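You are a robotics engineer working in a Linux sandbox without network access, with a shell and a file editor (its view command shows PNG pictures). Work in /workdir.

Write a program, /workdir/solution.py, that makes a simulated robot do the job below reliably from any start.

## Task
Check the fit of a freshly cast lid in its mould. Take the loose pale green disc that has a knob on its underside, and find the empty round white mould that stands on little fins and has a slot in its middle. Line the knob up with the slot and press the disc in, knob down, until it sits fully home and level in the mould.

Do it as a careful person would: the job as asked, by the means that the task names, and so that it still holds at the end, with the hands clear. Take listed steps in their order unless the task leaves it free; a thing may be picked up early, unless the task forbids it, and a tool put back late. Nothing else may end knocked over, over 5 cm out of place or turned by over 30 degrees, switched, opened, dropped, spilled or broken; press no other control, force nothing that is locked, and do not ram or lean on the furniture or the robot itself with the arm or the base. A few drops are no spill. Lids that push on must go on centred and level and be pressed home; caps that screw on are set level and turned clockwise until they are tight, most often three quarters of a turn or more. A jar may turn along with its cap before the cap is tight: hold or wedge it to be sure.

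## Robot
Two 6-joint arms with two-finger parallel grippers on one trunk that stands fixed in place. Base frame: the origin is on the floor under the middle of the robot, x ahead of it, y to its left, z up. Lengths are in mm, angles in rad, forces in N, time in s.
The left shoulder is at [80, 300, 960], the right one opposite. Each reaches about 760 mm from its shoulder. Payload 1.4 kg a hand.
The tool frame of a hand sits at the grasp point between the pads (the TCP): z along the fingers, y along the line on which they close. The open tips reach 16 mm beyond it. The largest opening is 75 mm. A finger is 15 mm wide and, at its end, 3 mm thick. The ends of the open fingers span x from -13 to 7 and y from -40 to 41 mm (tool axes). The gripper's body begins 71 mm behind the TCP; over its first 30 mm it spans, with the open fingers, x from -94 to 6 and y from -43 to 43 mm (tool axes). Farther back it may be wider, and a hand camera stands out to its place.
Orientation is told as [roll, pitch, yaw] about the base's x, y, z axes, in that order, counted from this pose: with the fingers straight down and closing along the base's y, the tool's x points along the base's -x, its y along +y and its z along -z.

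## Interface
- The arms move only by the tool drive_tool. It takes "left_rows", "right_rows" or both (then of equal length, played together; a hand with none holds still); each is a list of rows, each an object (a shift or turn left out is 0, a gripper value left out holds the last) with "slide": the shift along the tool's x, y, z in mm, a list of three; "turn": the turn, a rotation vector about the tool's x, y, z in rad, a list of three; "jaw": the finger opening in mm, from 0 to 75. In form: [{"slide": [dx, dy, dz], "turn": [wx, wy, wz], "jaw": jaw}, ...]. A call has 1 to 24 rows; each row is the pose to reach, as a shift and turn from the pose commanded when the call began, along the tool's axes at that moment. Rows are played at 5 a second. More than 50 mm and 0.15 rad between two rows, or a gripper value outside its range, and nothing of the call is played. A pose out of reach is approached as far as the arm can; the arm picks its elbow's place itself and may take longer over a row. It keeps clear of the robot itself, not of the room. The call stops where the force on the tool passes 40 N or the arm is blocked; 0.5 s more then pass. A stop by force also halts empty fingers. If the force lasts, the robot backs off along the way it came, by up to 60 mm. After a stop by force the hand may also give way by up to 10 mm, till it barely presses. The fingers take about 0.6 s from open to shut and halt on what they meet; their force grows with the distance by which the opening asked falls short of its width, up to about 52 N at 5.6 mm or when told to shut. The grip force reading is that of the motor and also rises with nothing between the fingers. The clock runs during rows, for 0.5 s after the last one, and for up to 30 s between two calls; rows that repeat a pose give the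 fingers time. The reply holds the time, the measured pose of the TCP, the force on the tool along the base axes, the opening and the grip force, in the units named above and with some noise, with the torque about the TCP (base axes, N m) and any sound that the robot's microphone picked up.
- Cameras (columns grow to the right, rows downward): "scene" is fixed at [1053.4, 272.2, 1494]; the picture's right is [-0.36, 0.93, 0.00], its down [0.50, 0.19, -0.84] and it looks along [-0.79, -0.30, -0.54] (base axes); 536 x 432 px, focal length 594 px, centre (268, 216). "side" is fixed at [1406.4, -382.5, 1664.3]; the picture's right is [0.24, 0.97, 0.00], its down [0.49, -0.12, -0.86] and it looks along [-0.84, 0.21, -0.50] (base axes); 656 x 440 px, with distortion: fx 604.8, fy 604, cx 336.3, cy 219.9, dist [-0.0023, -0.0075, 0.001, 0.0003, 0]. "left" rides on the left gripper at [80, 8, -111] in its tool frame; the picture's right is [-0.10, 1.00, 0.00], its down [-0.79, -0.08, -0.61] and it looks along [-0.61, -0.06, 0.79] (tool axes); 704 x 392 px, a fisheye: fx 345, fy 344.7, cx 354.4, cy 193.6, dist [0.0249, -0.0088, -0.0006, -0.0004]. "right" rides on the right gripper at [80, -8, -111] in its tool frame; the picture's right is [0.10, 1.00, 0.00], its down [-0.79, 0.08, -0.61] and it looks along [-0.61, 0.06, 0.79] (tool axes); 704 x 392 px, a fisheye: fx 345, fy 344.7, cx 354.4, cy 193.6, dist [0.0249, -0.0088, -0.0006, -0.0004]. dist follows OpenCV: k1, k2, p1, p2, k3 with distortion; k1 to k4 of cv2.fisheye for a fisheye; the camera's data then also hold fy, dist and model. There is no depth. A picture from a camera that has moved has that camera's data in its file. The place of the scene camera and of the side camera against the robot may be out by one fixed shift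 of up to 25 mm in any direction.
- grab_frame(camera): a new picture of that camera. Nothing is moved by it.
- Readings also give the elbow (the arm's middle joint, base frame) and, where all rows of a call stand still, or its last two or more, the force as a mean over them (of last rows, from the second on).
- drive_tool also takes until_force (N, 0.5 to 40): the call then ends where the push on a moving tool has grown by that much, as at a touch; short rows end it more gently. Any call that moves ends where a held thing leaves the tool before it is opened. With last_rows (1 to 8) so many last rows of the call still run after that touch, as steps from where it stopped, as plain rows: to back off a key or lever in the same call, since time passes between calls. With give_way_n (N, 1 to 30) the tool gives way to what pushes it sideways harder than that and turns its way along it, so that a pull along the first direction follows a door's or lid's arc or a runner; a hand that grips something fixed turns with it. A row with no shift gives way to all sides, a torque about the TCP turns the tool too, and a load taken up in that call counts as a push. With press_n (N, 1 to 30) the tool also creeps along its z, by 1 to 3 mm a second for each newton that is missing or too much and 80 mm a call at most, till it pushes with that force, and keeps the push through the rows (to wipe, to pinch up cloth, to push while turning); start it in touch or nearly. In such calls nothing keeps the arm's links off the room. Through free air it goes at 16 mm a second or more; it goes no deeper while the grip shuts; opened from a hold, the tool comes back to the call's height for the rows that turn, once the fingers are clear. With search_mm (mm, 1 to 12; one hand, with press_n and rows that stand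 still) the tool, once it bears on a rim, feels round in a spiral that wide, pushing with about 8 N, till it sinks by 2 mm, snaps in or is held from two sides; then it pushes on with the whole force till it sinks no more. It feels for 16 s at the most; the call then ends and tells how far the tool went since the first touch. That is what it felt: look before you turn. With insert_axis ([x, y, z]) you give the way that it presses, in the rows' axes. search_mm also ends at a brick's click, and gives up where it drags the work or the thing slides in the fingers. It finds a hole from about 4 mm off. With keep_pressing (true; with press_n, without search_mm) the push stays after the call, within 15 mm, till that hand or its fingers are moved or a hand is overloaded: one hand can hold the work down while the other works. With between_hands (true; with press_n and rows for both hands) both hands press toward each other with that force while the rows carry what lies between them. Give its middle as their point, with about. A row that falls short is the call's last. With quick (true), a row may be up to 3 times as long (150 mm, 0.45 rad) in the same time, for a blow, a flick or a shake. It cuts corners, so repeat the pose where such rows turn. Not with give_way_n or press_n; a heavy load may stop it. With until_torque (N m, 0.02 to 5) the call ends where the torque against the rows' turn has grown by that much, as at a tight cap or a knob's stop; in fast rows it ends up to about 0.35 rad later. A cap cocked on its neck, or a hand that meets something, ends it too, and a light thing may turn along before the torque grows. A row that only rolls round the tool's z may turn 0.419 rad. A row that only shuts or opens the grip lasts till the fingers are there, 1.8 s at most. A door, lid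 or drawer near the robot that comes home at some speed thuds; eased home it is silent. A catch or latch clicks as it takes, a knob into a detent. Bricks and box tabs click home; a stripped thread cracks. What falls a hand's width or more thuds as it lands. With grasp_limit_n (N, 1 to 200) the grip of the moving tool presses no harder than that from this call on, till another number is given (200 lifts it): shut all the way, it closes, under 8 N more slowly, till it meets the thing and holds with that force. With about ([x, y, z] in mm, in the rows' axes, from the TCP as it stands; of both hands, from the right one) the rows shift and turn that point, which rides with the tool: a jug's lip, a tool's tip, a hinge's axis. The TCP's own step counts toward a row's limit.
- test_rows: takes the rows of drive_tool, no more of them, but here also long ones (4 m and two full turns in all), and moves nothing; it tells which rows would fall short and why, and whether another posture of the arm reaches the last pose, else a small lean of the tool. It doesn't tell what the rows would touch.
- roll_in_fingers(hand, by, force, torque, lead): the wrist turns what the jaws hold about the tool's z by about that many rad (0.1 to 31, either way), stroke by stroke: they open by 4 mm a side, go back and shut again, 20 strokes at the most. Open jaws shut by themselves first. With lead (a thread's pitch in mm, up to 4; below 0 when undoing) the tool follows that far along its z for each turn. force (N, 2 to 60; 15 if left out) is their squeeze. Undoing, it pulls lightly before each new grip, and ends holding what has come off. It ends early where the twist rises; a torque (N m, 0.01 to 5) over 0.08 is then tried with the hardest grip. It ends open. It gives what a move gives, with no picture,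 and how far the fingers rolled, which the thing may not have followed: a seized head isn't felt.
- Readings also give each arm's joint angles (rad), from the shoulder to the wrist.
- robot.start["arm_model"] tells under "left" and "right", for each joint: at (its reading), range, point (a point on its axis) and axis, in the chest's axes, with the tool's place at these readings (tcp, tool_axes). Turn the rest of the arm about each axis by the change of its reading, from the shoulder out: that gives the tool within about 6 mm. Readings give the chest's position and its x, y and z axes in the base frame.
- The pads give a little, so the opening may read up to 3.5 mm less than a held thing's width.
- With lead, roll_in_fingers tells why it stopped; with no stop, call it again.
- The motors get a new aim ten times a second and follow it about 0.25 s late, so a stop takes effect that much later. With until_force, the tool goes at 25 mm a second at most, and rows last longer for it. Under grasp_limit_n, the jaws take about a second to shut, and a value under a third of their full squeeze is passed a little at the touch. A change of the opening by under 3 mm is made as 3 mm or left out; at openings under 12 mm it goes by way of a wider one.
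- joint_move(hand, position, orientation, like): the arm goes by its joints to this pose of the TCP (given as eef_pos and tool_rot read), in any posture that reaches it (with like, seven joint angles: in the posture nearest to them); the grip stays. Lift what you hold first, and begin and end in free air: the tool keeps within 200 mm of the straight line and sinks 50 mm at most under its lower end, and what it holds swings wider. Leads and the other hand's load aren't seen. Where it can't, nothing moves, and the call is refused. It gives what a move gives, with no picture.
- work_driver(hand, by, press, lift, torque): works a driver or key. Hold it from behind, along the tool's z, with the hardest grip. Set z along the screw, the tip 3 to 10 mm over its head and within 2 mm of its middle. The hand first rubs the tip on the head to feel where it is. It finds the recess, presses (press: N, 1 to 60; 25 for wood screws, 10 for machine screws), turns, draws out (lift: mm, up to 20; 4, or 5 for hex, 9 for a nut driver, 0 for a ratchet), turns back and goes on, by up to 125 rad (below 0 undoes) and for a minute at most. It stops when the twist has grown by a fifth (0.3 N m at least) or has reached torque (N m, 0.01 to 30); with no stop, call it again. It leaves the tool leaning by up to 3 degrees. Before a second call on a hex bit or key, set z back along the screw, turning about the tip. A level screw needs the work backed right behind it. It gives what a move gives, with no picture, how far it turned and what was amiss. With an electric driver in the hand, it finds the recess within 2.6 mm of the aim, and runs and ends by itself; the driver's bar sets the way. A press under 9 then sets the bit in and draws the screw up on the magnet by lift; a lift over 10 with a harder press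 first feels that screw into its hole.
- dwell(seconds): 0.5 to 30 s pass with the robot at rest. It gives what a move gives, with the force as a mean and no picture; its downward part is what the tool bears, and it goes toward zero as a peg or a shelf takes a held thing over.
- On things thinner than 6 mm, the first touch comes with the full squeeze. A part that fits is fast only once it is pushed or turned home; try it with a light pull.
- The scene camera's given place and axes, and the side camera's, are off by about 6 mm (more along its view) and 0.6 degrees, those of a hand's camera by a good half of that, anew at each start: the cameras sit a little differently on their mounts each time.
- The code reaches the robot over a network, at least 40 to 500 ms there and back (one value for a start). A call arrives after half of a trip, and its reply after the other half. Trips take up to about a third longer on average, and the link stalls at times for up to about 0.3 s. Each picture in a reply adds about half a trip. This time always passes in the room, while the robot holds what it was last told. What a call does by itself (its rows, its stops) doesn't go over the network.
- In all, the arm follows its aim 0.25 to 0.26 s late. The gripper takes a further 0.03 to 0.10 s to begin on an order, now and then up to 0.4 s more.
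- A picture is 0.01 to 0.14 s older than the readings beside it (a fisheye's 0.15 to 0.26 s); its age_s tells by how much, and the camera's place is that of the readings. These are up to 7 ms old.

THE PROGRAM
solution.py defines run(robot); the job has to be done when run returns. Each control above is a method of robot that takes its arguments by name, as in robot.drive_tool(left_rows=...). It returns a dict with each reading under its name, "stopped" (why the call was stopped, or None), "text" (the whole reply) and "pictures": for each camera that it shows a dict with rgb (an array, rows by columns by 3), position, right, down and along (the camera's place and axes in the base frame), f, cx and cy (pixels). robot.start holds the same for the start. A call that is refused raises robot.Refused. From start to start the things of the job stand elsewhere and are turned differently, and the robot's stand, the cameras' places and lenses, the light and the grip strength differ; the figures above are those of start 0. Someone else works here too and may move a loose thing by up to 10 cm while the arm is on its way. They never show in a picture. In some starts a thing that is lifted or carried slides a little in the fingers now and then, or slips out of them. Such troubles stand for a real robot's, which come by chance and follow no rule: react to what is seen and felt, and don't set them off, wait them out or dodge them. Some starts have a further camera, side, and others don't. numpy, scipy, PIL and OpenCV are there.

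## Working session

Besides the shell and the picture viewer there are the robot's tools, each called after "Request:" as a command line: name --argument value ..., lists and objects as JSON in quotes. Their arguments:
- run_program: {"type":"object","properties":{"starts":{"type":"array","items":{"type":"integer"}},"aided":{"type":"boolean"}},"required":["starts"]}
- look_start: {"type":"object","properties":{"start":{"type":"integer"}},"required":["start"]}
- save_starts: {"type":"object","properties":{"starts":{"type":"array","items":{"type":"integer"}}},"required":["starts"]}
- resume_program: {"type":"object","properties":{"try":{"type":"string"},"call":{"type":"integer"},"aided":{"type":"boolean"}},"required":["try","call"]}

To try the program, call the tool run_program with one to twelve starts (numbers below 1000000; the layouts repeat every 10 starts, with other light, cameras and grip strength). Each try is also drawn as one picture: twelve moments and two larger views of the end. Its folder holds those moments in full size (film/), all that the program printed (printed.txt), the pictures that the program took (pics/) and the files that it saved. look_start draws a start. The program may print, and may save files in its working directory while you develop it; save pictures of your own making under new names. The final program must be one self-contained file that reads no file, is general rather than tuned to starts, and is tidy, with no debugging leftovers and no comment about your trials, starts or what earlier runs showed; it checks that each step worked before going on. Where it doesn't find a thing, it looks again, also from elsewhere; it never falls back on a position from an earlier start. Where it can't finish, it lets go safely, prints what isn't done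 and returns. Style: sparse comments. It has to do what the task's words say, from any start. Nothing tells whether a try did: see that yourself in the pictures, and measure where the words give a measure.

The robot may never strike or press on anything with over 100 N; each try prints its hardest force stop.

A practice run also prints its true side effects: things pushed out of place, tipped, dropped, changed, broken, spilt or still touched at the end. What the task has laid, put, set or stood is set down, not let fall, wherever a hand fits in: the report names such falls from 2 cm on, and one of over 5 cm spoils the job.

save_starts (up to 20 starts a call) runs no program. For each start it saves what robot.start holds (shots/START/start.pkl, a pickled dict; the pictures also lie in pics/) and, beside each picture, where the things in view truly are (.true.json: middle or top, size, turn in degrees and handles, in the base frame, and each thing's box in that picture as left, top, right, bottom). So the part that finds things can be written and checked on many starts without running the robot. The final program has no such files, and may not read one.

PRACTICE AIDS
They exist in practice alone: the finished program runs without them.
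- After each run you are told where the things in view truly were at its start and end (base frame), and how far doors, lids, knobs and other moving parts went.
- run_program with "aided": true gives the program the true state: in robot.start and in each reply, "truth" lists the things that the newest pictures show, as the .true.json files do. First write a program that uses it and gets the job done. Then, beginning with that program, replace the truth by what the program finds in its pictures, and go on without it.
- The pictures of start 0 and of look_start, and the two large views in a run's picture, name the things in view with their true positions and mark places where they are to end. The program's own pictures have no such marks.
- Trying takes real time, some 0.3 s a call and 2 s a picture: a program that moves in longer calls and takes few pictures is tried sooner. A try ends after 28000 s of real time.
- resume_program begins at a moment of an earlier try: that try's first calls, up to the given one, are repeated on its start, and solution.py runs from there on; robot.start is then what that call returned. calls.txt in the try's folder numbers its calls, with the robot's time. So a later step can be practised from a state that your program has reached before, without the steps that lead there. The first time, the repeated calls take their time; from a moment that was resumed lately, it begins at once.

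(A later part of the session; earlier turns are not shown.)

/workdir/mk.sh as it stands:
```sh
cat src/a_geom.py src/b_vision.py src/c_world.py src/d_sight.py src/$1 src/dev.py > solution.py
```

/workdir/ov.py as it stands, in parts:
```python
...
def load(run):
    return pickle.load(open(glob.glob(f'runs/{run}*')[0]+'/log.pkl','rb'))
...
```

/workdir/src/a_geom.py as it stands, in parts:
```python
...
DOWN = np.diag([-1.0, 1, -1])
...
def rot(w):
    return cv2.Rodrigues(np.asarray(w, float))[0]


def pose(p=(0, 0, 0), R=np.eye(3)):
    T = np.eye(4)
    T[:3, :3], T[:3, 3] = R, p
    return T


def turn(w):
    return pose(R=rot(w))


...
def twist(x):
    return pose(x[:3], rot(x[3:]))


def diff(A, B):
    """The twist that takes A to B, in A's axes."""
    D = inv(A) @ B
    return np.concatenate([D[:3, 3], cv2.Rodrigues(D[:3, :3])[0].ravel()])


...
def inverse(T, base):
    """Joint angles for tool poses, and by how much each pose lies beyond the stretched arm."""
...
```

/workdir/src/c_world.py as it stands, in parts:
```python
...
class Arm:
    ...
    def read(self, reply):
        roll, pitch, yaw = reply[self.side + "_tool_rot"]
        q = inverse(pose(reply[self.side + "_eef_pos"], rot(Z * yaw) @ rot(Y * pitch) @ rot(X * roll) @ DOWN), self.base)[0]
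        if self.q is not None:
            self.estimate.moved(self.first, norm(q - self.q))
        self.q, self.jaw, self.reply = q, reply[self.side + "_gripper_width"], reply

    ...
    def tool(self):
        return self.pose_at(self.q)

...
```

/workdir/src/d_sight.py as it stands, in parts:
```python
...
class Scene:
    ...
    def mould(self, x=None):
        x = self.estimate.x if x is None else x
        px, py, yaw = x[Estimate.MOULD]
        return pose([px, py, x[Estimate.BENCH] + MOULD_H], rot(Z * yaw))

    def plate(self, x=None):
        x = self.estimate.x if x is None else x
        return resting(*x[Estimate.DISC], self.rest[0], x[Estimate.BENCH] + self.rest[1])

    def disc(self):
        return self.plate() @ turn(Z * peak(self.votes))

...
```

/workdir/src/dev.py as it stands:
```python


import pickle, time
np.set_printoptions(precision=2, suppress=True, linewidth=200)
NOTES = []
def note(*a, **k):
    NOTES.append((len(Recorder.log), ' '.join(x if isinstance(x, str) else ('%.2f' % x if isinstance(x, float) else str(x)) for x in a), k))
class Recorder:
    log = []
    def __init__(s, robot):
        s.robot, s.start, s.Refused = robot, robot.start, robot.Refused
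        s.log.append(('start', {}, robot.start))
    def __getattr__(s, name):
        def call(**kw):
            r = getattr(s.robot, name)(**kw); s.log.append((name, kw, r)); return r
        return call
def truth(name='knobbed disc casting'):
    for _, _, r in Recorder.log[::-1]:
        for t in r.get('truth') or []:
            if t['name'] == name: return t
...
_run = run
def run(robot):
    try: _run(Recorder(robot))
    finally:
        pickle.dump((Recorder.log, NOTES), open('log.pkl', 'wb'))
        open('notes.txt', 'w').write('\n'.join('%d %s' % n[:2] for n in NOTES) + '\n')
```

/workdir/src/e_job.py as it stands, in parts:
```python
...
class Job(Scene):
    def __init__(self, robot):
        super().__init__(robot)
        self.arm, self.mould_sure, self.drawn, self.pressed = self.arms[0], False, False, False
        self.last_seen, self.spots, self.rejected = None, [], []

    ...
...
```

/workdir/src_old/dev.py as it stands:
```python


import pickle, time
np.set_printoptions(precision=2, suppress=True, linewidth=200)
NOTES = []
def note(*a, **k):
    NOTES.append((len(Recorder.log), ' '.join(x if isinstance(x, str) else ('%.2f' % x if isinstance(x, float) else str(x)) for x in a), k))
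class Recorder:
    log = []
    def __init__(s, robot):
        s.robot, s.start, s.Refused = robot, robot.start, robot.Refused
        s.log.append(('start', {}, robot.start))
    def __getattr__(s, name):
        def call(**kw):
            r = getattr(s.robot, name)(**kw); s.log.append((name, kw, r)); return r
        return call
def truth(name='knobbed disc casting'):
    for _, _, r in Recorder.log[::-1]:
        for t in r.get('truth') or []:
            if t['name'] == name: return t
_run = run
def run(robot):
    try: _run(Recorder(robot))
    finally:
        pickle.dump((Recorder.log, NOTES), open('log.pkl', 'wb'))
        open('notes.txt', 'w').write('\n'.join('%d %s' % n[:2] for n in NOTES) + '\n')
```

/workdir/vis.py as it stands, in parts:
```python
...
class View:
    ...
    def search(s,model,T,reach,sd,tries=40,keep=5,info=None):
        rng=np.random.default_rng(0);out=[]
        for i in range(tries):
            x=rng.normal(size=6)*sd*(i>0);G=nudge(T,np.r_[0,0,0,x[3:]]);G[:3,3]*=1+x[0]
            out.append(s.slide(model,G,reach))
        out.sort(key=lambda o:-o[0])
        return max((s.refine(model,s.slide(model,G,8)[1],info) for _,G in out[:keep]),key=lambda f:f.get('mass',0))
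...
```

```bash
        lifts = np.array([next((k for k in range(80) if self.clearance(arm.pose_at(q + k * up), arm.jaw, True) > margin), 80) for q in path])
        lifts = [lifts[max(i - 2, 0):i + 3].max() for i in range(len(path))]
        arm.follow([q + k * up for q, k in zip(path, lifts)] + [end], 30, jaw)

    def park(self, arm):
        if not arm.parked:
            goal = pose(arm.base + [210, 0, 75], leaning(0, deg(15)))
            self.travel(arm, goal) if arm.tool()[0, 3] > goal[0, 3] + 120 else arm.go(goal, 25)
            arm.parked = True

    def use(self, arm):
        if arm is not self.arm:
            self.park(self.arm)
        self.arm = arm
        return arm

    def nearest(self, p):
        return min(self.arms, key=lambda arm: arm.distance(p))

    def survey(self, arm, p, far, elevation, aside=0.0):
        """Take a picture of p from about that distance, elevation and side."""
        poses, costs = [], []
        for more in range(0, 400, 25):
            for higher in range(0, 40, 8):
                for share in (1, 0.5, 0):
                    a, e = arm.azimuth(p) + aside * share, deg(elevation + higher)
                    eye = p + (far + more) * (Z * math.sin(e) - heading(a) * math.cos(e))
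                    poses.append(pose(eye, leaning(a, deg(69) - e)) @ pose(-arm.mount[:3, 3]))
                    costs.append(more / 40 + higher / 7 + abs(aside) * (1 - share) * 4)
        poses = np.array(poses)
        fine = (arm.room(poses) > 8) & (self.clearance(poses, OPEN, True) > 14)
        if not fine.any():
            raise Setback("no place to look from")
        self.travel(arm, poses[np.where(fine, costs, np.inf).argmin()], OPEN if self.held is None else None)
        return arm.view()

    def all_views(self, widely):
        """Pictures of the bench with their cameras' poses: the fixed ones, or a sweep of both hands."""
        if not widely:
            for arm in self.arms:
                self.park(arm)
            yield from ((view, view.given) for view in self.fixed_views())
            return
        for arm in self.arms:
            for azimuth in (0.4, -0.1, -0.6):
                p = arm.base * [1, 1, 0] + 560 * heading(azimuth * np.sign(arm.base[1])) + Z * self.bench()
                yield self.survey(self.use(arm), p, 380, 38), arm.camera()

    # Finding things

    def check_mould(self, arm):
        for far, elevation, aside in ((260, 36, 0), (210, 28, 0.4), (260, 36, -0.4)):
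            view = self.survey(arm, self.mould()[:3, 3], far, elevation, aside)
            if not self.see_mould(arm, view):
                found = self.search_mould(view, arm.camera())
                if not found:
                    continue
                self.guess_mould(max(found, key=lambda f: f[0])[1], 15)
                if not self.see_mould(arm, view):
                    continue
            return True
        return False

    def find_mould(self):
        if self.last_seen is not None and self.check_mould(self.arm):
            return
        for widely in (False, True):
            found = [f for view, camera in self.all_views(widely) for f in self.search_mould(view, camera)]
            for _, M in sorted(found, key=lambda f: -f[0])[:3]:
                self.guess_mould(M, 20)
                if self.check_mould(self.use(self.nearest(M[:3, 3]))):
                    return
        raise Setback("the mould isn't to be seen")

    def check_disc(self, arm):
        """Look at the disc from several sides, till its place and the knob's direction are known."""
        hits = misses = 0
        for far, elevation, aside in [(280, 36, 0), (200, 17, 0.5), (200, 17, -0.5), (200, 22, 0), (230, 15, 0.9), (230, 15, -0.9)]:
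            view = self.survey(arm, self.plate()[:3, 3], far, elevation, aside)
            self.see_mould(arm, view)
            if not (hits and self.see_disc(arm, view)):
                if hits:
                    view = self.survey(arm, self.plate()[:3, 3], 320, 40)
                found, hits = self.search_disc(view, arm.camera(), self.plate()[:3, 3], 170), 0
                if found:
                    self.guess_disc(max(found, key=lambda f: f[0])[1], 12)
                if not (found and self.see_disc(arm, view)):
                    misses += 1
                    if misses > 1:
                        return False
                    continue
            hits += 1
            if hits > 2 and (self.knob_known() or self.rest != UPRIGHT):
                break
        return hits > 1

    def find_disc(self):
        if self.last_seen is None or not self.check_disc(self.use(self.nearest(self.last_seen))):
            near = self.mould()[:3, 3] if self.last_seen is None else self.last_seen
            if not any(self.try_sightings(widely, near) for widely in (False, True)):
                raise Setback("the disc isn't to be seen")
        self.last_seen = self.plate()[:3, 3]

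    def try_sightings(self, widely, near):
        found = [f for view, camera in self.all_views(widely) for f in self.search_disc(view, camera, near, 700)]
        for _, D in sorted(found, key=lambda f: -f[0])[:3]:
            self.guess_disc(D, 20)
            if self.check_disc(self.use(self.nearest(D[:3, 3]))):
                return True
        return False

    def find_spots(self):
        """Bare places on the bench, level with the nearer of the two things, where the disc can be stood."""
        disc, mould, views = self.plate()[:3, 3], self.mould()[:3, 3], self.fixed_views()

        def bare(p):
            P = p + np.vstack([RING[::6] * r for r in (15, 35, 55)])
            shades = [view.sample(view.light, apply(inv(view.given), P)) for view in views]
            return any(len(s) > 50 and s.min() > 0.7 and np.ptp(s) < 0.2 for s in shades)

        row = [np.array([min(disc[0], mould[0]), y, self.bench()]) for y in np.arange(-330, 331, 30)]
        self.spots = [p for p in row if bare(p)] + [disc]
        note('spots', [int(p[1]) for p in self.spots], row[0][0])

    # Choosing grasps. A margin below zero rules a pose out.

    def margin(self, arm, T):
        return np.minimum(arm.room(T) - 3, 4 * (self.clearance(T) - 1))

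    def pick_margin(self, arm, T):
        margins = [self.margin(arm, T), self.margin(arm, backed(T, 25)), self.margin(arm, backed(T, 55)), arm.room(raised(T, 10)) - 3]
        return np.minimum(np.min(margins, 0), 15)

    def insert_margin(self, arm, G, flip):
        T = self.mould() @ turn(Z * flip) @ G
        tilt = np.degrees(np.arccos(-G[..., 2, 2])) * np.sign(-G[..., 2, 0])
        q, room = arm.solve(raised(T, 34))
        margin = np.minimum(np.minimum(room, arm.room(raised(T, 9))) - 5, 4 * (self.clearance(raised(T, 17)) - 3))
        margin = np.minimum(np.minimum(margin, 2 * (tilt - 31)), 20)
        return np.where(margin > 0, margin * (1 - 0.015 * abs(tilt - 43) - 0.15 * abs(q[..., 4])), margin)

    def insert_margins(self, arm, G):
        return np.maximum(self.insert_margin(arm, G, 0), self.insert_margin(arm, G, math.pi))

    def stands(self):
        """Places to stand the disc on, and for each turn and place how well a new grasp leads into the mould."""
        places = [p for p in self.spots if self.to_mould(p) > 115]
        S = np.array([pose([p[0], p[1], self.bench() + UPRIGHT[1]]) for p in places])
        if not places:
            raise Setback("no place to stand the disc")
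        margins = {arm: self.pick_margin(arm, S[:, None, None] @ GRASPS) for arm in self.arms}
        worth = []
        for arm in self.arms:
            onward = self.insert_margins(arm, GRASPS) - 2 * (arm is not self.arm)
            worth.append([np.where(m > 0, onward + 0.5 * m, m - 500).max((1, 2))
                          for m in (np.roll(margins[arm], -k, 1) for k in range(len(TURNS)))])
        return S, margins, np.max(worth, 0)

    def choose_grasp(self):
        """The arm and grasp that lead into the mould best, at once or by way of standing the disc up anew."""
        _, margins, worth = self.stands()
        options = []
        for arm in self.arms:
            here = self.pick_margin(arm, self.disc() @ GRASPS)
            direct = self.insert_margins(arm, GRASPS) if self.knob_known() else -1
            stand = np.max([np.where(m > 0, np.minimum(worth[k], 20)[:, None, None] + 0.3 * m, -1e4).max(0)
                            for k in range(len(TURNS)) for m in [np.roll(margins[arm], -k, 1)]], 0)
            upright = 0.1 * np.degrees(abs(TILTS - deg(42)))
            value = np.where(direct > 3, 30 + direct, stand - upright) + 0.8 * here - 3 * (arm is not self.arm)
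            value = np.where(here > 0, value, -1e5)
            i = np.unravel_index(value.argmax(), value.shape)
            note('option', arm.side, value[i], 'here', here[i], 'direct', np.broadcast_to(direct, value.shape)[i], 'stand', stand[i], np.degrees([TURNS[i[0]], TILTS[i[1]]]))
            options.append((value[i], arm, GRASPS[i]))
        value, arm, G = max(options, key=lambda option: option[0])
        return (arm, G) if value > -5e3 else (None, None)

    # The steps

    def fingertip_poses(self, arm, p, sides, tilts):
        return np.array([pose(p, leaning(arm.azimuth(p) + a, deg(t))) @ pose(-FINGERTIP) for a in sides for t in tilts])

    def draw_mould(self):
        """Pinch the mould's wall and slide it a little nearer."""
        arm = self.use(self.nearest(self.mould()[:3, 3]))
        if not self.check_mould(arm):
            raise Setback("the mould isn't to be seen")
        M, toward = self.mould(), -heading(arm.azimuth(self.mould()[:3, 3]))
        options = []
        for side in (1, -1):
            for skew in (0, 0.15, 0.3):
                p = M[:3, 3] + rot(Z * side * (math.pi / 2 - skew - 0.15)) @ toward * (RECESS_R + MOULD_R) / 2 - 3.3 * Z
                for tilt, T in zip(range(40, 66, 2), self.fingertip_poses(arm, p, [side * 0.15], range(40, 66, 2))):
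                    options.append((min(arm.room(raised(T, 16)), 14) - 10 * skew - 0.3 * tilt, inv(M) @ T))
        G = max(options, key=lambda option: option[0])[1]
        self.travel(arm, backed(raised(M @ G, 18), 20), PINCH)
        for height in (14, 5):
            self.see_mould(arm, arm.view())
            arm.go(raised(self.mould() @ G, height), 5)
        if not self.see_mould(arm, arm.view()):
            raise Setback("the mould has moved")
        arm.go(self.mould() @ G, 3, free=False)
        arm.fingers(5)
        note('pinch', arm.jaw, diff(self.mould() @ G, arm.tool()), truths())
        self.mould_sure = False
        if arm.jaw > 8.5:
            before = arm.tool()
            arm.go(pose(42 * toward + Z) @ before, 5, free=False)
            self.guess_mould(pose(arm.tool()[:3, 3] - before[:3, 3]) @ self.mould(), 6)
            self.drawn = True
            note('drawn', truths())
        arm.fingers(PINCH)
        arm.lift(25)

    def rake_disc(self):
        """Pull a disc that can't be gripped where it lies nearer, by its near edge."""
        D = self.plate()
        arm = self.use(self.nearest(D[:3, 3]))
        toward = -heading(arm.azimuth(D[:3, 3]))
        top = D[:3, 3] + 24 * unit(toward - D[:3, 2] * (toward @ D[:3, 2]))
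        on_mould = self.to_mould(top) < MOULD_R
        p = np.append(top[:2], self.bench() + 9 + MOULD_H * on_mould)
        poses = self.fingertip_poses(arm, p, [0], range(30, 64, 2))
        high = top[2] - p[2] + 14
        T = poses[np.argmax(np.minimum(arm.room(raised(poses, high)), 10))]
        self.travel(arm, raised(T, high), 0)
        arm.go(T, 4, free=False)
        pull = np.linspace(0, 10 if on_mould else 50, 12)
        arm.push([pose(toward * s) @ T for s in pull], [toward - 2 * Z] * len(pull))
        arm.lift(55)
        note('raked', truths())

    def pick(self, arm, G):
        self.travel(arm, backed(self.disc() @ G, 55), OPEN)
        start = self.disc()
        for back in (20, 0, 0, 0, None):
            if not self.see_disc(arm, arm.view()):
                arm.go(backed(arm.tool(), 45))
                raise Setback("the disc has moved")
            goal = self.plate() @ inv(self.plate()) @ self.disc() @ turn(Z * diff(self.disc(), start)[5]) @ G
            miss = abs(diff(goal, arm.tool())[:3])
            note('approach', back, diff(goal, arm.tool()) * [1, 1, 1, 57, 57, 57], truths())
            if back is None or (miss < [1.5, 1.6, 2.0]).all():
                break
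            arm.go(backed(goal, back), 8 if miss[2] > 8 else 4)
        held = inv(arm.tool()) @ self.disc()
        arm.fingers(SQUEEZE)
        if not 65 < arm.jaw < 71:
            self.let_go(arm)
            raise Setback("the fingers didn't close on the disc's rim")
        self.held, self.pressed = held, False
        arm.lift(10 if self.rest == UPRIGHT else 14)
        self.watch(arm)

    def watch(self, arm):
        """Fix the held disc and the mould in one picture; tell whether the mould was seen."""
        view = arm.view()
        self.last_seen = (arm.tool() @ self.held)[:3, 3]
        if arm.jaw < SQUEEZE + 1.5 or not self.see_held(arm, view):
            raise Setback("the disc has slipped")
        return self.see_mould(arm, view)

    def let_go(self, arm):
        arm.fingers(OPEN)
        if self.held is not None:
            D, votes = arm.tool() @ self.held, self.votes
            self.guess_disc(D, 4)
            self.last_seen, self.held = D[:3, 3], None
        arm.go(raised(backed(arm.tool(), 45), 4), free=False)

    def stand(self, arm):
        """Stand the disc on its knob, turned so that a better grasp can be had."""
        S, _, worth = self.stands()
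        D = S @ np.array([turn(Z * a) for a in TURNS])[:, None]
        margin = self.pick_margin(arm, D @ inv(self.held))
        way = norm(S[:, :2, 3] - self.last_seen[:2], axis=1)
        value = np.where(margin > 0, worth + 0.5 * margin - way / 100, margin - 1e4)
        D = D[np.unravel_index(value.argmax(), value.shape)]
        note('stand', value.max(), D[:3, 3], math.degrees(math.atan2(D[1, 0], D[0, 0])))
        self.travel(arm, raised(D, 12) @ inv(self.held))
        for height in (4, -0.5):
            self.watch(arm)
            arm.go(raised(D, height) @ inv(self.held), 3, free=height > 0)
        self.watch(arm)
        self.let_go(arm)
        note('stood', truths())

    def insert(self, arm):
        """Bring the knob over the slot by sight, lower it in and let the disc down into the recess."""
        flip = max((0, math.pi), key=lambda a: self.insert_margin(arm, inv(self.held), a))

        def slot():
            return self.mould() @ turn(Z * flip)

        def over(height):
            return raised(slot(), height) @ inv(self.held)

        def look():
            if not self.watch(arm):
                self.mould_sure = False
                raise Setback("the mould has moved")
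            D = inv(slot()) @ arm.tool() @ self.held
            note('REL tip', apply(D, KNOB_TIP), np.degrees(diff(np.eye(4), D)[3:]), truths())
            return D

        def centre(D, point, aim, bounds, free):
            for _ in range(6):
                miss = aim - apply(D, point)
                if (abs(miss) < bounds).all():
                    break
                arm.trim(apply(slot() @ D, point), slot()[:3, :3] @ miss, free=free)
                D = look()
            return D

        back = heading(low_side(over(0))) * 45
        self.travel(arm, pose(-back) @ over(36))
        look()
        arm.go(over(33), 8)
        look()
        for across in (0, 0, 0.7, -0.7, 0, 1.3, -1.3):
            arm.go(over(HOVER), 4)
            D = look()
            if norm(diff(np.eye(4), D)[3:]) > deg(2):
                arm.go(over(HOVER), 4)
                D = look()
            centre(D, KNOB_TIP, np.array([0, across, HOVER + KNOB_TIP[2]]), [0.9, 0.35, 1.8], True)
            arm.lift(-9, 3)
            if apply(look(), KNOB_TIP)[2] < -RECESS_D - 2.2:
                break
            arm.lift(7, 4)
            look()
        else:
            raise Setback("the knob didn't find the slot")
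        lowest = 0.5 - apply(inv(self.held), hand_points(arm.jaw)[:-2, :3])[:, 2].min()
        arm.go(over(max(lowest, 5) + 1), 2, free=False)
        D = centre(look(), 0 * Z, Z * max(lowest, 5), [0.45, 0.9, 1.5], False)
        if D[2, 3] > 17:
            raise Setback("the knob is stuck in the slot")
        self.let_go(arm)
        note('released', truths())

    def inspect(self, arm):
        for elevation, aside in ((26, 0), (32, 0.4), (32, -0.4)):
            D = self.see_seated(arm, self.survey(arm, self.mould()[:3, 3], 195, elevation, aside))
            if D is not None:
                return D
        return None

    def press(self, arm, D):
        """Press on the disc with the shut fingers; if it sits cocked, rub it towards its low side too."""
        way = heading(low_side(self.mould() @ D)) * (slope(D) > deg(1.5))
        p = apply(self.mould(), D[:3, 3]) - 10 * way + Z * 10 * math.sin(slope(D))
        poses = self.fingertip_poses(arm, p, [0], range(24, 64, 2))
        T = poses[np.argmax(np.minimum(arm.room(raised(poses, 22)), 12))]
        self.travel(arm, raised(T, 20), 0)
        self.see_seated(arm, arm.view())
        arm.go(raised(T, 1), 4, free=False)
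        rub = [0, 0, 0, 0.3, 0.6, 1, 1, 1, 0, 0, 0, 0, 0]
        down = [1, 2, 3, 3, 3, 3, 3, 3, 5, 6, 6, 3, 0]
        arm.push([pose(3 * r * way - Z * r * norm(way)) @ T for r in rub[:8]], [2.5 * r * way - f * Z for r, f in zip(rub, down[:8])])
        note('rubbed', apply(arm.tool(), FINGERTIP) - p, arm.reply[arm.side + '_wrist_force'], truths())
        T = arm.tool()
        arm.push([T] * 5, [-f * Z for f in down[8:]])
        note('pressed', apply(arm.tool(), FINGERTIP) - p, truths())
        arm.lift(25)
        self.pressed = True

    def seat(self):
        """Press the disc home. Tells whether it is home; False if it isn't down in the mould at all."""
        arm = self.arm if self.arm.distance(self.mould()[:3, 3]) < 680 else self.use(self.nearest(self.mould()[:3, 3]))
        for _ in range(6):
            D = self.inspect(arm)
            note('INSPECT', truths())
            if D is None or D[2, 3] > 12:
                return False
            if self.pressed and D[2, 3] < 1.1 and slope(D) < deg(1.8):
                return True
            self.press(arm, D)
        raise Setback("the disc doesn't go fully home")

    def step(self):
        """Take the job one step further from wherever it stands; tell whether it is done."""
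        if self.held is not None:
            if self.mould_sure and self.knob_known() and self.insert_margins(self.arm, inv(self.held)) > -2:
                self.insert(self.arm)
            else:
                self.stand(self.arm)
            return False
        if self.last_seen is not None and self.to_mould(self.last_seen) < 25 and self.seat():
            return True
        if not self.mould_sure:
            self.find_mould()
            self.mould_sure = True
        if max(self.insert_margins(arm, GRASPS).max() for arm in self.arms) < (2 if self.drawn else 12):
            self.draw_mould()
            return False
        self.find_disc()
        if self.to_mould(self.last_seen) < 8 and self.rest[1] < MOULD_H + 8:
            return False
        if not self.spots:
            self.find_spots()
        arm, G = self.choose_grasp()
        if arm is None:
            self.rake_disc()
            return False
        if arm is not self.arm:
            if not self.check_disc(self.use(arm)):
                raise Setback("the disc has moved")
            arm, G = self.choose_grasp()
        if arm is self.arm:
            self.pick(arm, G)
        return False

    def recover(self):
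        arm = self.arm
        if self.held is not None and arm.jaw < SQUEEZE + 1.5:
            arm.lift(30)
            self.let_go(arm)
        elif self.held is not None:
            arm.lift(15)

    def finish(self):
        if self.held is not None:
            self.stand(self.arm)
        for arm in self.arms:
            self.park(arm)


def run(robot):
    job, done = Job(robot), False
    for _ in range(30):
        try:
            done = job.step()
        except (Setback, robot.Refused) as setback:
            print("Setback:", setback)
            note('SETBACK', str(setback), truths())
            job.recover()
        if done:
            break
    job.finish()
    print("The disc sits home and level in the mould." if done else "Not done: the disc isn't seated in the mould.")
E
python - <<'E'
s=open('/workdir/src/dev.py').read()
s=s.replace("_run = run","""def truths():
    t, m = truth(), truth('mould knob small')
    return 'TRUTH %s %s %s | %s %s' % (t['centre'], (t['yaw'] + 90) % 180, t['tilt'], m['top'], (m['yaw'] + 90) % 180) if t and m else ''
_run = run""")
open('/workdir/src/dev.py','w').write(s)
E
sh mk.sh e_job.py; python -c "import solution"
```

```text
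(no output)
```

```bash
cd /workdir; cat > ed.py <<'E'
def sub(f,a,b,n=1):
    f='/workdir/src/'+f;s=open(f).read()
    assert s.count(a)>=1,('missing',a[:60])
    assert n==0 or s.count(a)==n,('count',s.count(a),a[:60])
    open(f,'w').write(s.replace(a,b))
E
python - <<'E'
from ed import sub
sub('e_job.py','''        start = self.disc()
''','''        G = inv(self.plate()) @ self.disc() @ G
''')
sub('e_job.py','''self.plate() @ inv(self.plate()) @ self.disc() @ turn(Z * diff(self.disc(), start)[5]) @ G''','self.plate() @ G')
sub('e_job.py','''            D, votes = arm.tool() @ self.held, self.votes
''','''            D = arm.tool() @ self.held
''')
sub('e_job.py','''        if self.last_seen is not None and self.check_mould(self.arm):''','''        if self.mould_place is not None and self.check_mould(self.arm):''')
sub('e_job.py','''            self.mould_sure = True
''','''            self.mould_sure, self.mould_place = True, self.mould()[:3, 3]
''')
sub('e_job.py','''self.last_seen, self.spots, self.rejected = None, [], []''','''self.last_seen, self.mould_place, self.spots = None, None, []''')
E
cat > sm.py <<'E'
import sys,glob,re
pat=sys.argv[2] if len(sys.argv)>2 else 'SETBACK|option|stand |stood|pinch|drawn|raked|released|INSPECT|seated|spots'
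for d in sorted(glob.glob(f'runs/{sys.argv[1]}*')):
    print('==',d)
    for l in open(d+'/notes.txt'):
        if re.search(pat,l): print(re.sub(r'\.0\b','',re.sub(r' +',' ',l.rstrip()))[:190])
E
sh mk.sh e_job.py
```

```text
(no output)
```

Request:
run_program --starts '[2,9,0]' --aided true

```text
start 2: the program ran to its end; ended at 182 s after 101 calls; force stops 0; side effects: none; picture: runs/010_start2/film.png
truly, at the start (base frame, mm): knobbed disc casting middle [587.0, -129.0, 913.0], turned -143.0 degrees; mould knob small top [583.0, 43.0, 930.0], turned -64.0 degrees; vibrator switch middle [625.0, -570.0, 929.0], turned to -0.0 degrees (shut 0.0, open 50.0); ink pad middle [649.0, 405.0, 907.0], turned -90.0 degrees; vibration dial middle [627.0, -622.0, 934.0], turned to 0.0 degrees (shut 0.0, open 120.0); mould drawer middle [553.0, 290.0, 775.0], slid to 0.0 (shut 0.0, open 360.0)
truly, at the end (base frame, mm): knobbed disc casting middle [584.0, 43.0, 922.0], turned -65.0 degrees; mould knob small top [583.0, 43.0, 930.0], turned -64.0 degrees; mould drawer middle [553.0, 290.0, 775.0], slid to 0.0 (shut 0.0, open 360.0); finishing drawer middle [553.0, -290.0, 775.0], slid to 0.0 (shut 0.0, open 360.0); thank-you card middle [655.0, 275.0, 900.0], turned -96.0 degrees; ink pad middle [649.0, 405.0, 907.0], turned -90.0 degrees; small finned lid mould middle [583.0, 43.0, 917.0], turned -64.0 degrees
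truly, parts that move: vibrator switch turns from 0 (shut) to 50 (open) degrees: -0 at the start, -0 to -0 on the way, -0 at the end; vibration dial turns from 0 (shut) to 120 (open) degrees: 0 at the start, 0 to 0 on the way, 0 at the end; mould drawer slides from 0 (shut) to 360 (open) mm: 0 at the start, 0 to 0 on the way, 0 at the end; finishing drawer slides from 0 (shut) to 360 (open) mm: 0 at the start, 0 to 0 on the way, 0 at the end; ink pad lid turns from 0 (shut) to 180 (open) degrees: 180 at the start, 180 to 180 on the way, 180 at the end; vibrating plate slides from -2 (shut) to 5 (open) mm: 0 at the start, 0 to 0 on the way, 0 at the end; large candle wick turns from -85 (shut) to 68 (open) degrees: 0 at the start, 0 to 0 on the way, 0 at the end; small candle wick turns from -85 (shut) to 68 (open) degrees: 0 at the start, 0 to 0 on the way, 0 at the end
The disc sits home and level in the mould.

start 9: the program ran to its end; ended at 113 s after 66 calls; force stops 0; side effects: none; picture: runs/010_start9/film.png
truly, at the start (base frame, mm): knobbed disc casting middle [553.0, -107.0, 913.0], turned 77.0 degrees; mould knob small top [728.0, 65.0, 930.0], turned 82.0 degrees; finishing drawer middle [703.0, -390.0, 775.0], slid to 0.0 (shut 0.0, open 360.0); mould drawer middle [703.0, 190.0, 775.0], slid to 0.0 (shut 0.0, open 360.0); ink pad middle [799.0, 305.0, 907.0], turned -90.0 degrees; small finned lid mould middle [728.0, 65.0, 917.0], turned 82.0 degrees; thank-you card middle [805.0, 175.0, 900.0], turned -96.0 degrees
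truly, at the end (base frame, mm): knobbed disc casting middle [553.0, -107.0, 913.0], turned 77.0 degrees; mould knob small top [728.0, 65.0, 930.0], turned 82.0 degrees
truly, parts that move: finishing drawer slides from 0 (shut) to 360 (open) mm: 0 at the start, 0 to 0 on the way, 0 at the end; mould drawer slides from 0 (shut) to 360 (open) mm: 0 at the start, 0 to 0 on the way, 0 at the end
Setback: no place to look from
Setback: no place to look from
Setback: no place to look from
Setback: no place to look from
Setback: no place to look from
Setback: no place to look from
Setback: no place to look from
Setback: no place to look from
Setback: no place to look from
Setback: no place to look from
Setback: no place to look from
Setback: no place to look from
Setback: no place to look from
Setback: no place to look from
Setback: no place to look from
Setback: no place to look from
Setback: no place to look from
Setback: no place to look from
Setback: no place to look from
Setback: no place to look from
Setback: no place to look from
Setback: no place to look from
Setback: no place to look from
Setback: no place to look from
Setback: no place to look from
Setback: no place to look from
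Setback: no place to look from
Setback: no place to look from
Setback: no place to look from
Setback: no place to look from
Not done: the disc isn't seated in the mould.

start 0: the program ran to its end; ended at 198 s after 100 calls; force stops 0; side effects: none; picture: runs/010_start0/film.png
truly, at the start (base frame, mm): knobbed disc casting middle [475.0, -160.0, 913.0], turned 179.0 degrees; mould knob small top [546.0, 5.0, 930.0], turned 124.0 degrees; ink pad middle [649.0, 305.0, 907.0], turned -90.0 degrees; mould drawer middle [553.0, 190.0, 775.0], slid to 0.0 (shut 0.0, open 360.0); thank-you card middle [655.0, 175.0, 900.0], turned -96.0 degrees; small finned lid mould middle [546.0, 5.0, 917.0], turned 124.0 degrees; gift box lid middle [675.0, 460.0, 910.0], turned -87.0 degrees; finishing drawer middle [553.0, -390.0, 775.0], slid to 0.0 (shut 0.0, open 360.0); ink pad lid middle [722.0, 305.0, 903.0], turned to 180.0 degrees (shut 0.0, open 180.0)
truly, at the end (base frame, mm): knobbed disc casting middle [546.0, 5.0, 922.0], turned 125.0 degrees; mould knob small top [546.0, 5.0, 930.0], turned 124.0 degrees; mould drawer middle [553.0, 190.0, 775.0], slid to 0.0 (shut 0.0, open 360.0); ink pad middle [649.0, 305.0, 907.0], turned -90.0 degrees; finishing drawer middle [553.0, -390.0, 775.0], slid to 0.0 (shut 0.0, open 360.0); small finned lid mould middle [546.0, 5.0, 917.0], turned 124.0 degrees; thank-you card middle [655.0, 175.0, 900.0], turned -96.0 degrees
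truly, parts that move: mould drawer slides from 0 (shut) to 360 (open) mm: 0 at the start, 0 to 0 on the way, 0 at the end; finishing drawer slides from 0 (shut) to 360 (open) mm: 0 at the start, 0 to 0 on the way, 0 at the end; ink pad lid turns from 0 (shut) to 180 (open) degrees: 180 at the start, 180 to 180 on the way, 180 at the end; large candle wick turns from -85 (shut) to 68 (open) degrees: 0 at the start, 0 to 0 on the way, 0 at the end; first pin of the small stand slides from -10 (shut) to 15 (open) mm: 0 at the start, 0 to 0 on the way, 0 at the end
The disc sits home and level in the mould.
```

```bash
cd /workdir; python sm.py 010_start9 . | head -40; python sm.py 010_start2 'SETBACK|option|stand |stood|released|INSPECT|seated|spots|REL|rubbed|pressed|approach|spin'; python sm.py 010_start0
```

```text
== runs/010_start9
5 moved left 22 [ 4. 2. -6. -3. -5. -4.] jaw 75.00
7 moved right 22 [ 1. 5. -11. -3. 0. 1.] jaw 75.00
9 SETBACK no place to look from TRUTH [553, -107, 913] 167 0 | [728, 65, 930] 172
11 SETBACK no place to look from TRUTH [553, -107, 913] 167 0 | [728, 65, 930] 172
13 SETBACK no place to look from TRUTH [553, -107, 913] 167 0 | [728, 65, 930] 172
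15 SETBACK no place to look from TRUTH [553, -107, 913] 167 0 | [728, 65, 930] 172
17 SETBACK no place to look from TRUTH [553, -107, 913] 167 0 | [728, 65, 930] 172
19 SETBACK no place to look from TRUTH [553, -107, 913] 167 0 | [728, 65, 930] 172
21 SETBACK no place to look from TRUTH [553, -107, 913] 167 0 | [728, 65, 930] 172
23 SETBACK no place to look from TRUTH [553, -107, 913] 167 0 | [728, 65, 930] 172
25 SETBACK no place to look from TRUTH [553, -107, 913] 167 0 | [728, 65, 930] 172
27 SETBACK no place to look from TRUTH [553, -107, 913] 167 0 | [728, 65, 930] 172
29 SETBACK no place to look from TRUTH [553, -107, 913] 167 0 | [728, 65, 930] 172
31 SETBACK no place to look from TRUTH [553, -107, 913] 167 0 | [728, 65, 930] 172
33 SETBACK no place to look from TRUTH [553, -107, 913] 167 0 | [728, 65, 930] 172
35 SETBACK no place to look from TRUTH [553, -107, 913] 167 0 | [728, 65, 930] 172
37 SETBACK no place to look from TRUTH [553, -107, 913] 167 0 | [728, 65, 930] 172
39 SETBACK no place to look from TRUTH [553, -107, 913] 167 0 | [728, 65, 930] 172
41 SETBACK no place to look from TRUTH [553, -107, 913] 167 0 | [728, 65, 930] 172
43 SETBACK no place to look from TRUTH [553, -107, 913] 167 0 | [728, 65, 930] 172
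45 SETBACK no place to look from TRUTH [553, -107, 913] 167 0 | [728, 65, 930] 172
47 SETBACK no place to look from TRUTH [553, -107, 913] 167 0 | [728, 65, 930] 172
49 SETBACK no place to look from TRUTH [553, -107, 913] 167 0 | [728, 65, 930] 172
51 SETBACK no place to look from TRUTH [553, -107, 913] 167 0 | [728, 65, 930] 172
53 SETBACK no place to look from TRUTH [553, -107, 913] 167 0 | [728, 65, 930] 172
55 SETBACK no place to look from TRUTH [553, -107, 913] 167 0 | [728, 65, 930] 172
57 SETBACK no place to look from TRUTH [553, -107, 913] 167 0 | [728, 65, 930] 172
59 SETBACK no place to look from TRUTH [553, -107, 913] 167 0 | [728, 65, 930] 172
61 SETBACK no place to look from TRUTH [553, -107, 913] 167 0 | [728, 65, 930] 172
63 SETBACK no place to look from TRUTH [553, -107, 913] 167 0 | [728, 65, 930] 172
65 SETBACK no place to look from TRUTH [553, -107, 913] 167 0 | [728, 65, 930] 172
67 SETBACK no place to look from TRUTH [553, -107, 913] 167 0 | [728, 65, 930] 172
== runs/010_start2
16 spin 0.00 0.00 False
18 spin 138.98 13.23 False
21 spin 127.16 18.93 False
23 spin 128.68 26.18 False
26 spin 128.45 34.58 True
28 spots [-330, -300, -270, 150, 180, 210, 240, 270, 300, -119] 592.93
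28 option left 32.34 here 1.13 direct 4.43 stand 20.34 [180. 58.]
28 option right 54.92 here 15.00 direct 12.92 stand 24.50 [195. 54.]
32 spin 127.58 43.12 True
32 approach 20 [ 0.28 1.41 -57.48 -0.56 -0.33 0.59] TRUTH [587, -129, 913] 127 0 | [583, 43, 930] 26
34 spin 128.33 55.60 True
34 approach 0 [ 2.69 0.19 -20.57 0.14 -0.43 0.15] TRUTH [587, -129, 913] 127 0 | [583, 43, 930] 26
36 spin 128.71 75.18 True
36 approach 0 [-3.06 0.55 1.45 -0.15 -0.03 0.42] TRUTH [587, -129, 913] 127 0 | [583, 43, 930] 26
38 spin 128.81 93.84 True
38 approach 0 [ 0.96 -2.74 2.34 0.38 0.5 -0.32] TRUTH [587, -129, 913] 127 0 | [583, 43, 930] 26
40 spin 128.86 110.23 True
40 approach None [-0.01 -1.54 1.06 0.27 0.26 -0.1 ] TRUTH [587, -129, 913] 127 0 | [583, 43, 930] 26
46 REL tip [43.39 9.33 8.66] [0.31 0.16 0.34] TRUTH [548, 16, 956] 26 1 | [583, 43, 930] 26
48 REL tip [1.37 2.16 3.81] [ 0.03 -0.53 -0.48] TRUTH [583, 40, 952] 25 1 | [583, 43, 930] 26
50 REL tip [ 1.02 0.03 -2.68] [ 0.13 -0.36 0.23] TRUTH [582, 42, 945] 26 1 | [583, 43, 930] 26
52 REL tip [ 0.53 0.11 -0.69] [ 0.29 -0.1 0.15] TRUTH [583, 43, 947] 26 1 | [583, 43, 930] 26
54 REL tip [ 0.78 0.35 -6.4 ] [ 0.35 -0.6 -0.04] TRUTH [583, 43, 941] 26 1 | [583, 43, 930] 26
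56 REL tip [ 1.06 0.2 -6.69] [ 0.42 -0.6 -0.16] TRUTH [582, 42, 941] 26 1 | [583, 43, 930] 26
58 REL tip [ 1.44 -0.68 -5.99] [ 0.05 -0.53 0.04] TRUTH [581, 43, 942] 26 1 | [583, 43, 930] 26
60 REL tip [-1.38 0.67 -1.58] [ 0.35 0.27 -0.31] TRUTH [584, 43, 946] 26 1 | [583, 43, 930] 26
62 REL tip [ 1.93 -0.51 -3.88] [ 0.07 -0.59 0.39] TRUTH [581, 43, 944] 26 1 | [583, 43, 930] 26
64 REL tip [-0.57 0.37 -1.06] [0.32 0.18 0.03] TRUTH [584, 43, 947] 26 1 | [583, 43, 930] 26
66 REL tip [ 0.23 0.32 -2.57] [ 0.25 -0.19 0.09] TRUTH [583, 43, 945] 26 1 | [583, 43, 930] 26
68 REL tip [ 0.89 -0.39 -1.84] [ 0.25 -0.18 0.42] TRUTH [582, 43, 946] 26 1 | [583, 43, 930] 26
70 REL tip [-0.95 -0.45 0.69] [0.12 0.16 0.35] TRUTH [583, 44, 948] 26 0 | [583, 43, 930] 26
72 REL tip [-0.56 -0.49 -3.61] [ 0.14 -0.41 0.31] TRUTH [583, 44, 944] 26 1 | [583, 43, 930] 26
74 REL tip [-1.49 -0.79 1.02] [0.17 0.11 0.44] TRUTH [583, 44, 950] 26 0 | [583, 43, 930] 26
76 REL tip [-0.91 0.44 0.58] [ 0.05 0.26 -0.27] TRUTH [584, 43, 948] 25 0 | [583, 43, 930] 26
78 REL tip [ 0.86 0.61 -0.19] [ 0.1 -0.16 -0.23] TRUTH [583, 43, 948] 25 0 | [583, 43, 930] 26
80 REL tip [ 0.76 0.47 -3.8 ] [ 0. -0.53 -0.3 ] TRUTH [583, 42, 944] 25 1 | [583, 43, 930] 26
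82 REL tip [-0.43 0.31 1.79] [ 0.15 0.24 -0.17] TRUTH [584, 43, 950] 25 0 | [583, 43, 930] 26
84 REL tip [ 0.34 -0.74 -1.55] [ 0.01 -0.17 0.05] TRUTH [583, 44, 946] 26 0 | [583, 43, 930] 26
86 REL tip [ 0.35 -0.61 -7.85] [ 0.04 -0.74 -0.13] TRUTH [583, 44, 940] 26 1 | [583, 43, 930] 26
88 REL tip [ -0.1 -0.56 -14.09] [ 0.15 -0.07 0.06] TRUTH [583, 44, 934] 26 0 | [583, 43, 930] 26
90 released TRUTH [584, 43, 922] 25 0 | [583, 43, 930] 26
92 seated 0.57 0.66 [-1.21 -0.17 0.87] 0.18 -126.56
92 INSPECT TRUTH [584, 43, 922] 25 0 | [583, 43, 930] 26
96 rubbed [-2.22 -2.28 -0.65] [-3.3, -1.9, 2.2] TRUTH [584, 43, 922] 25 0 | [583, 43, 930] 26
97 pressed [-0.13 -1.62 0.11] TRUTH [584, 43, 922] 25 0 | [583, 43, 930] 26
100 seated 0.61 0.66 [-1.2 -0.13 0.74] 0.65 -136.67
100 INSPECT TRUTH [584, 43, 922] 25 0 | [583, 43, 930] 26
== runs/010_start0
21 spots [-330, -300, -270, 120, 150, 180, 210, 240, 270, 300, 330, -161] 483.71
21 option left 50.71 here 15.00 direct 11.71 stand 24.50 [255. 54.]
21 option right 56.84 here 15.00 direct 14.84 stand 24.50 [ 0. 42.]
57 released TRUTH [545, 4, 922] 35 0 | [546, 5, 930] 34
59 seated 0.61 0.67 [-2.18 0.42 1.25] 0.78 5.30
59 INSPECT TRUTH [545, 4, 922] 35 0 | [546, 5, 930] 34
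61 seated 0.72 0.66 [-1.46 0.08 0.91] 0.40 -5.05
67 seated 0.64 0.67 [-2.07 0.44 1.12] 0.83 4.16
67 INSPECT TRUTH [545, 5, 922] 35 0 | [546, 5, 930] 34
69 seated 0.64 0.67 [-1.55 0.12 0.92] 0.68 -16.03
75 seated 0.67 0.67 [-2.31 0.39 1.45] 0.65 -6.42
75 INSPECT TRUTH [545, 4, 922] 35 0 | [546, 5, 930] 34
83 seated 0.69 0.67 [-2.78 0.55 1.7 ] 0.82 5.00
83 INSPECT TRUTH [545, 5, 922] 35 0 | [546, 5, 930] 34
85 seated 0.72 0.66 [-1.63 0.13 0.94] 0.42 10.67
91 seated 0.71 0.67 [-2.3 0.47 1.4 ] 0.68 4.26
91 INSPECT TRUTH [545, 5, 922] 35 0 | [546, 5, 930] 34
99 seated 0.62 0.66 [-1.78 0.34 0.99] 0.67 -1.27
99 INSPECT TRUTH [546, 5, 922] 35 0 | [546, 5, 930] 34
```

```bash
cd /workdir; cat > t23.py <<'E'
from ov import *
np.set_printoptions(precision=0,suppress=True,linewidth=200)
L,N=load(sys.argv[1]);side=sys.argv[2];lo,hi=int(sys.argv[3]),int(sys.argv[4])
base=np.array([60,300 if side=='left' else -300,960.])
def T_of(r):
    ro,p,y=r[side+'_tool_rot'];return pose(r[side+'_eef_pos'],rot(Z*y)@rot(Y*p)@rot(X*ro)@DOWN)
C=T_of(L[0][2]);q0=inverse(C,base)[0]
for i,(n,kw,r) in enumerate(L):
    if n=='drive_tool' and side+'_rows' in kw:
        R=kw[side+'_rows'];A=[inverse(C@twist(np.array(w['slide']+w['turn'])),base)[0] for w in R];C=C@twist(np.array(R[-1]['slide']+R[-1]['turn']))
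        q=inverse(T_of(r),base)[0]
        if lo<=i<=hi: print(i,len(R),'push-q0',(A[-2]-q0)*1e3,'rest-q0',(A[-1]-q0)*1e3,'got',(q-q0)*1e3,'lag',(A[-2]-q)*1e3)
        q0=q
E
python t23.py 010_start2 right 28 90
```

```text
28 24 push-q0 [ 251.   59.  -98.   34. -746. -878.] rest-q0 [ 263.   62. -102.   35. -780. -918.] got [ 259.   65.  -86.   28. -775. -905.] lag [ -8.  -6. -12.   6.  29.  27.]
29 24 push-q0 [ 263.   65. -108.   34. -778. -924.] rest-q0 [ 274.   72. -112.   35. -812. -964.] got [ 271.   60. -111.   32. -809. -961.] lag [-9.  5.  3.  2. 31. 36.]
30 8 push-q0 [  47.   49.  -17.    8. -137. -162.] rest-q0 [  43.   38.   -8.   -2. -130. -155.] got [  41.   34.   -6.   -7. -129. -150.] lag [  6.  15. -12.  15.  -8. -12.]
32 9 push-q0 [ -62.   60.   -4. -104.   33.   82.] rest-q0 [-57.  48.   5. -93.  26.  74.] got [-58.  54.  -0. -89.  27.  71.] lag [ -4.   6.  -4. -15.   6.  11.]
34 7 push-q0 [-39.  41. -24. -57.  31.  54.] rest-q0 [-34.  30. -15. -46.  24.  46.] got [-34.  23. -11. -52.  22.  47.] lag [ -5.  17. -12.  -5.   9.   7.]
36 4 push-q0 [ 10. -13.  19.   3. -11. -10.] rest-q0 [ 5. -2. 10.  3. -3. -2.] got [ 3. -2. 14.  5. -1. -1.] lag [  7. -12.   6.  -2. -10.  -9.]
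38 4 push-q0 [ 11. -14.   9. -18. -14. -10.] rest-q0 [ 6. -2.  0. -8. -6. -2.] got [ 4. -1.  1. -4. -6. -4.] lag [  7. -12.   8. -14.  -8.  -6.]
40 4 push-q0 [ 2. -0. -1. -4. -1.  2.] rest-q0 [ 2. -0. -1. -4. -1.  2.] got [-0. -0.  1. -2. -2.  2.] lag [ 2.  0. -2. -2.  1. -0.]
41 5 push-q0 [  1. -30.  -1.  -0.  -1.   0.] rest-q0 [  1. -18.  -1.  -0.  -1.   0.] got [ -1. -12.   5.  -0.   2.   1.] lag [  2. -18.  -6.   0.  -2.  -1.]
43 24 push-q0 [  40. -259.  322. -448.  823.  879.] rest-q0 [  41. -269.  336. -467.  860.  918.] got [  39. -251.  334. -456.  852.  910.] lag [  1.  -8. -12.   8. -29. -32.]
44 7 push-q0 [  7.   0.  45. -71. 119. 126.] rest-q0 [  2. -12.  36. -60. 111. 119.] got [  3. -12.  41. -56. 109. 120.] lag [  4.  12.   4. -15.  10.   6.]
46 9 push-q0 [  16.  244. -400.  170.  -18.  -23.] rest-q0 [  12.  232. -392.  158.  -10.  -15.] got [  10.  230. -385.  162.  -13.  -17.] lag [  6.  14. -16.   8.  -5.  -6.]
48 5 push-q0 [  8. -16.  37. -50.  14.  11.] rest-q0 [  3.  -3.  28. -39.   6.   4.] got [  2.  -2.  33. -34.   7.   8.] lag [  6. -13.   4. -16.   7.   3.]
50 4 push-q0 [  1. -14.  -4. -19.   0.  -1.] rest-q0 [ 1. -2. -4. -8.  0. -1.] got [-2. -3.  2. -4. -0.  1.] lag [  2. -11.  -6. -16.   1.  -2.]
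52 6 push-q0 [ 1. 28. -4. -3.  1. -1.] rest-q0 [ 1. 15. -4. -3.  1. -1.] got [-1.  7.  6. -6. -1.  0.] lag [  2.  21. -11.   2.   2.  -1.]
54 5 push-q0 [  1. -23.  -4.  -3.   1.  -1.] rest-q0 [  1. -11.  -4.  -3.   1.  -1.] got [ 2. -2.  4.  0. -2.  0.] lag [ -1. -21.  -8.  -4.   3.  -1.]
56 5 push-q0 [ -7. -18. -17.  -4.  16.  -9.] rest-q0 [-2. -6. -8. -4.  9. -3.] got [-2. -3.  5. -5.  7. -1.] lag [ -5. -15. -22.   1.   9.  -9.]
58 5 push-q0 [  0. -20.  -7. -21. -11.  -1.] rest-q0 [ 0. -7. -7. -9. -3. -1.] got [ 0. -3. -4. -7. -7. -1.] lag [  0. -18.  -3. -13.  -4.  -0.]
60 4 push-q0 [  0. -19.  -7.  15.  13.  -1.] rest-q0 [ 0. -5. -7.  4.  6. -1.] got [-0.  2. -3. 15.  9.  3.] lag [  0. -20.  -4.   0.   4.  -4.]
62 4 push-q0 [  0. -21.  -7. -24. -10.  -1.] rest-q0 [  0.  -6.  -7. -13.  -3.  -1.] got [  0.  -3.   2. -11.  -7.  -1.] lag [  0. -18.  -9. -12.  -3.  -0.]
64 4 push-q0 [  0. -19.  -7.   8.   9.  -1.] rest-q0 [ 0. -4. -7. -2.  3. -1.] got [ 1.  2. -1.  4. -0. -1.] lag [ -0. -21.  -6.   4.   9.  -0.]
66 4 push-q0 [  0. -22.  -7.  -6.  10.  -1.] rest-q0 [ 0. -7. -7. -6.  4. -1.] got [ 0. -4.  3. -0.  7.  2.] lag [  0. -18. -10.  -5.   3.  -4.]
68 4 push-q0 [  0.  -5.  -7. -18.  -7.  -1.] rest-q0 [ 0. -5. -7. -9. -2. -1.] got [ -1.   4. -11.   2.  -0.  -1.] lag [  2.  -9.   4. -20.  -7.  -1.]
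70 6 push-q0 [ 0. 26. -7. -7. -0. -1.] rest-q0 [ 0. 11. -7. -7. -0. -1.] got [ 1. 10. -7.  5. -0. -0.] lag [ -1.  16.   0. -12.   0.  -1.]
72 5 push-q0 [  0. -30.  -7.  -7.  -0.  -1.] rest-q0 [  0. -15.  -7.  -7.  -0.  -1.] got [ 1. -6. -4.  3.  1.  1.] lag [ -1. -24.  -3. -10.  -1.  -3.]
74 4 push-q0 [ -0. -28.  25. -30. -10. -15.] rest-q0 [ -0. -13.  15. -19.  -4.  -8.] got [  0.  -8.  22. -17.  -9.  -9.] lag [ -0. -19.   4. -12.  -1.  -6.]
76 4 push-q0 [ 0. -3. -7.  9.  0. -1.] rest-q0 [ 0. -3. -7. -1.  0. -1.] got [-1. -2.  0.  5.  1.  0.] lag [ 1. -2. -7.  4. -1. -1.]
78 6 push-q0 [ 0. 26. -7. -5.  1. -1.] rest-q0 [ 0. 10. -7. -5.  1. -1.] got [ 2.  8. -4.  3. -1.  0.] lag [-1. 18. -3. -8.  2. -1.]
80 5 push-q0 [  0. -31.  -7.  -5.   1.  -1.] rest-q0 [  0. -16.  -7.  -5.   1.  -1.] got [ 0. -8.  2. -4.  1.  2.] lag [  0. -23.  -9.  -1.   1.  -2.]
82 4 push-q0 [ -1.  13.   7. -17.  11.  -1.] rest-q0 [-1. -2. -4. -7.  6. -1.] got [-1.  3.  4. -3.  6. -2.] lag [  1.  10.   3. -13.   5.   1.]
84 6 push-q0 [ 0. 25. -7. -5.  1. -1.] rest-q0 [ 0. 10. -7. -5.  1. -1.] got [ 1. 12. -1.  1. -2. -1.] lag [-0. 14. -6. -6.  3.  0.]
86 7 push-q0 [ -6. -33.  61. -70.   8.   8.] rest-q0 [ -1. -18.  51. -61.   4.   2.] got [ -3. -12.  57. -58.   4.   3.] lag [ -4. -21.   4. -12.   4.   5.]
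88 4 push-q0 [ 2. -6. -6. -3. -0. -2.] rest-q0 [ 2. -6. -6. -3. -0. -2.] got [ 1.  3. -8.  5. -3. -1.] lag [ 0. -9.  2. -8.  3. -0.]
89 11 push-q0 [ -17. -205.  200.   -6.   15.   13.] rest-q0 [ -12. -190.  190.  -15.   10.    7.] got [  -9. -196.  205.  -23.    8.    7.] lag [ -8. -10.  -5.  17.   7.   6.]
90 17 push-q0 [  61.  140. -406.  451. -158. -140.] rest-q0 [  56.  125. -395.  442. -153. -134.] got [  58.  122. -388.  439. -154. -134.] lag [  4.  18. -18.  12.  -4.  -6.]
```

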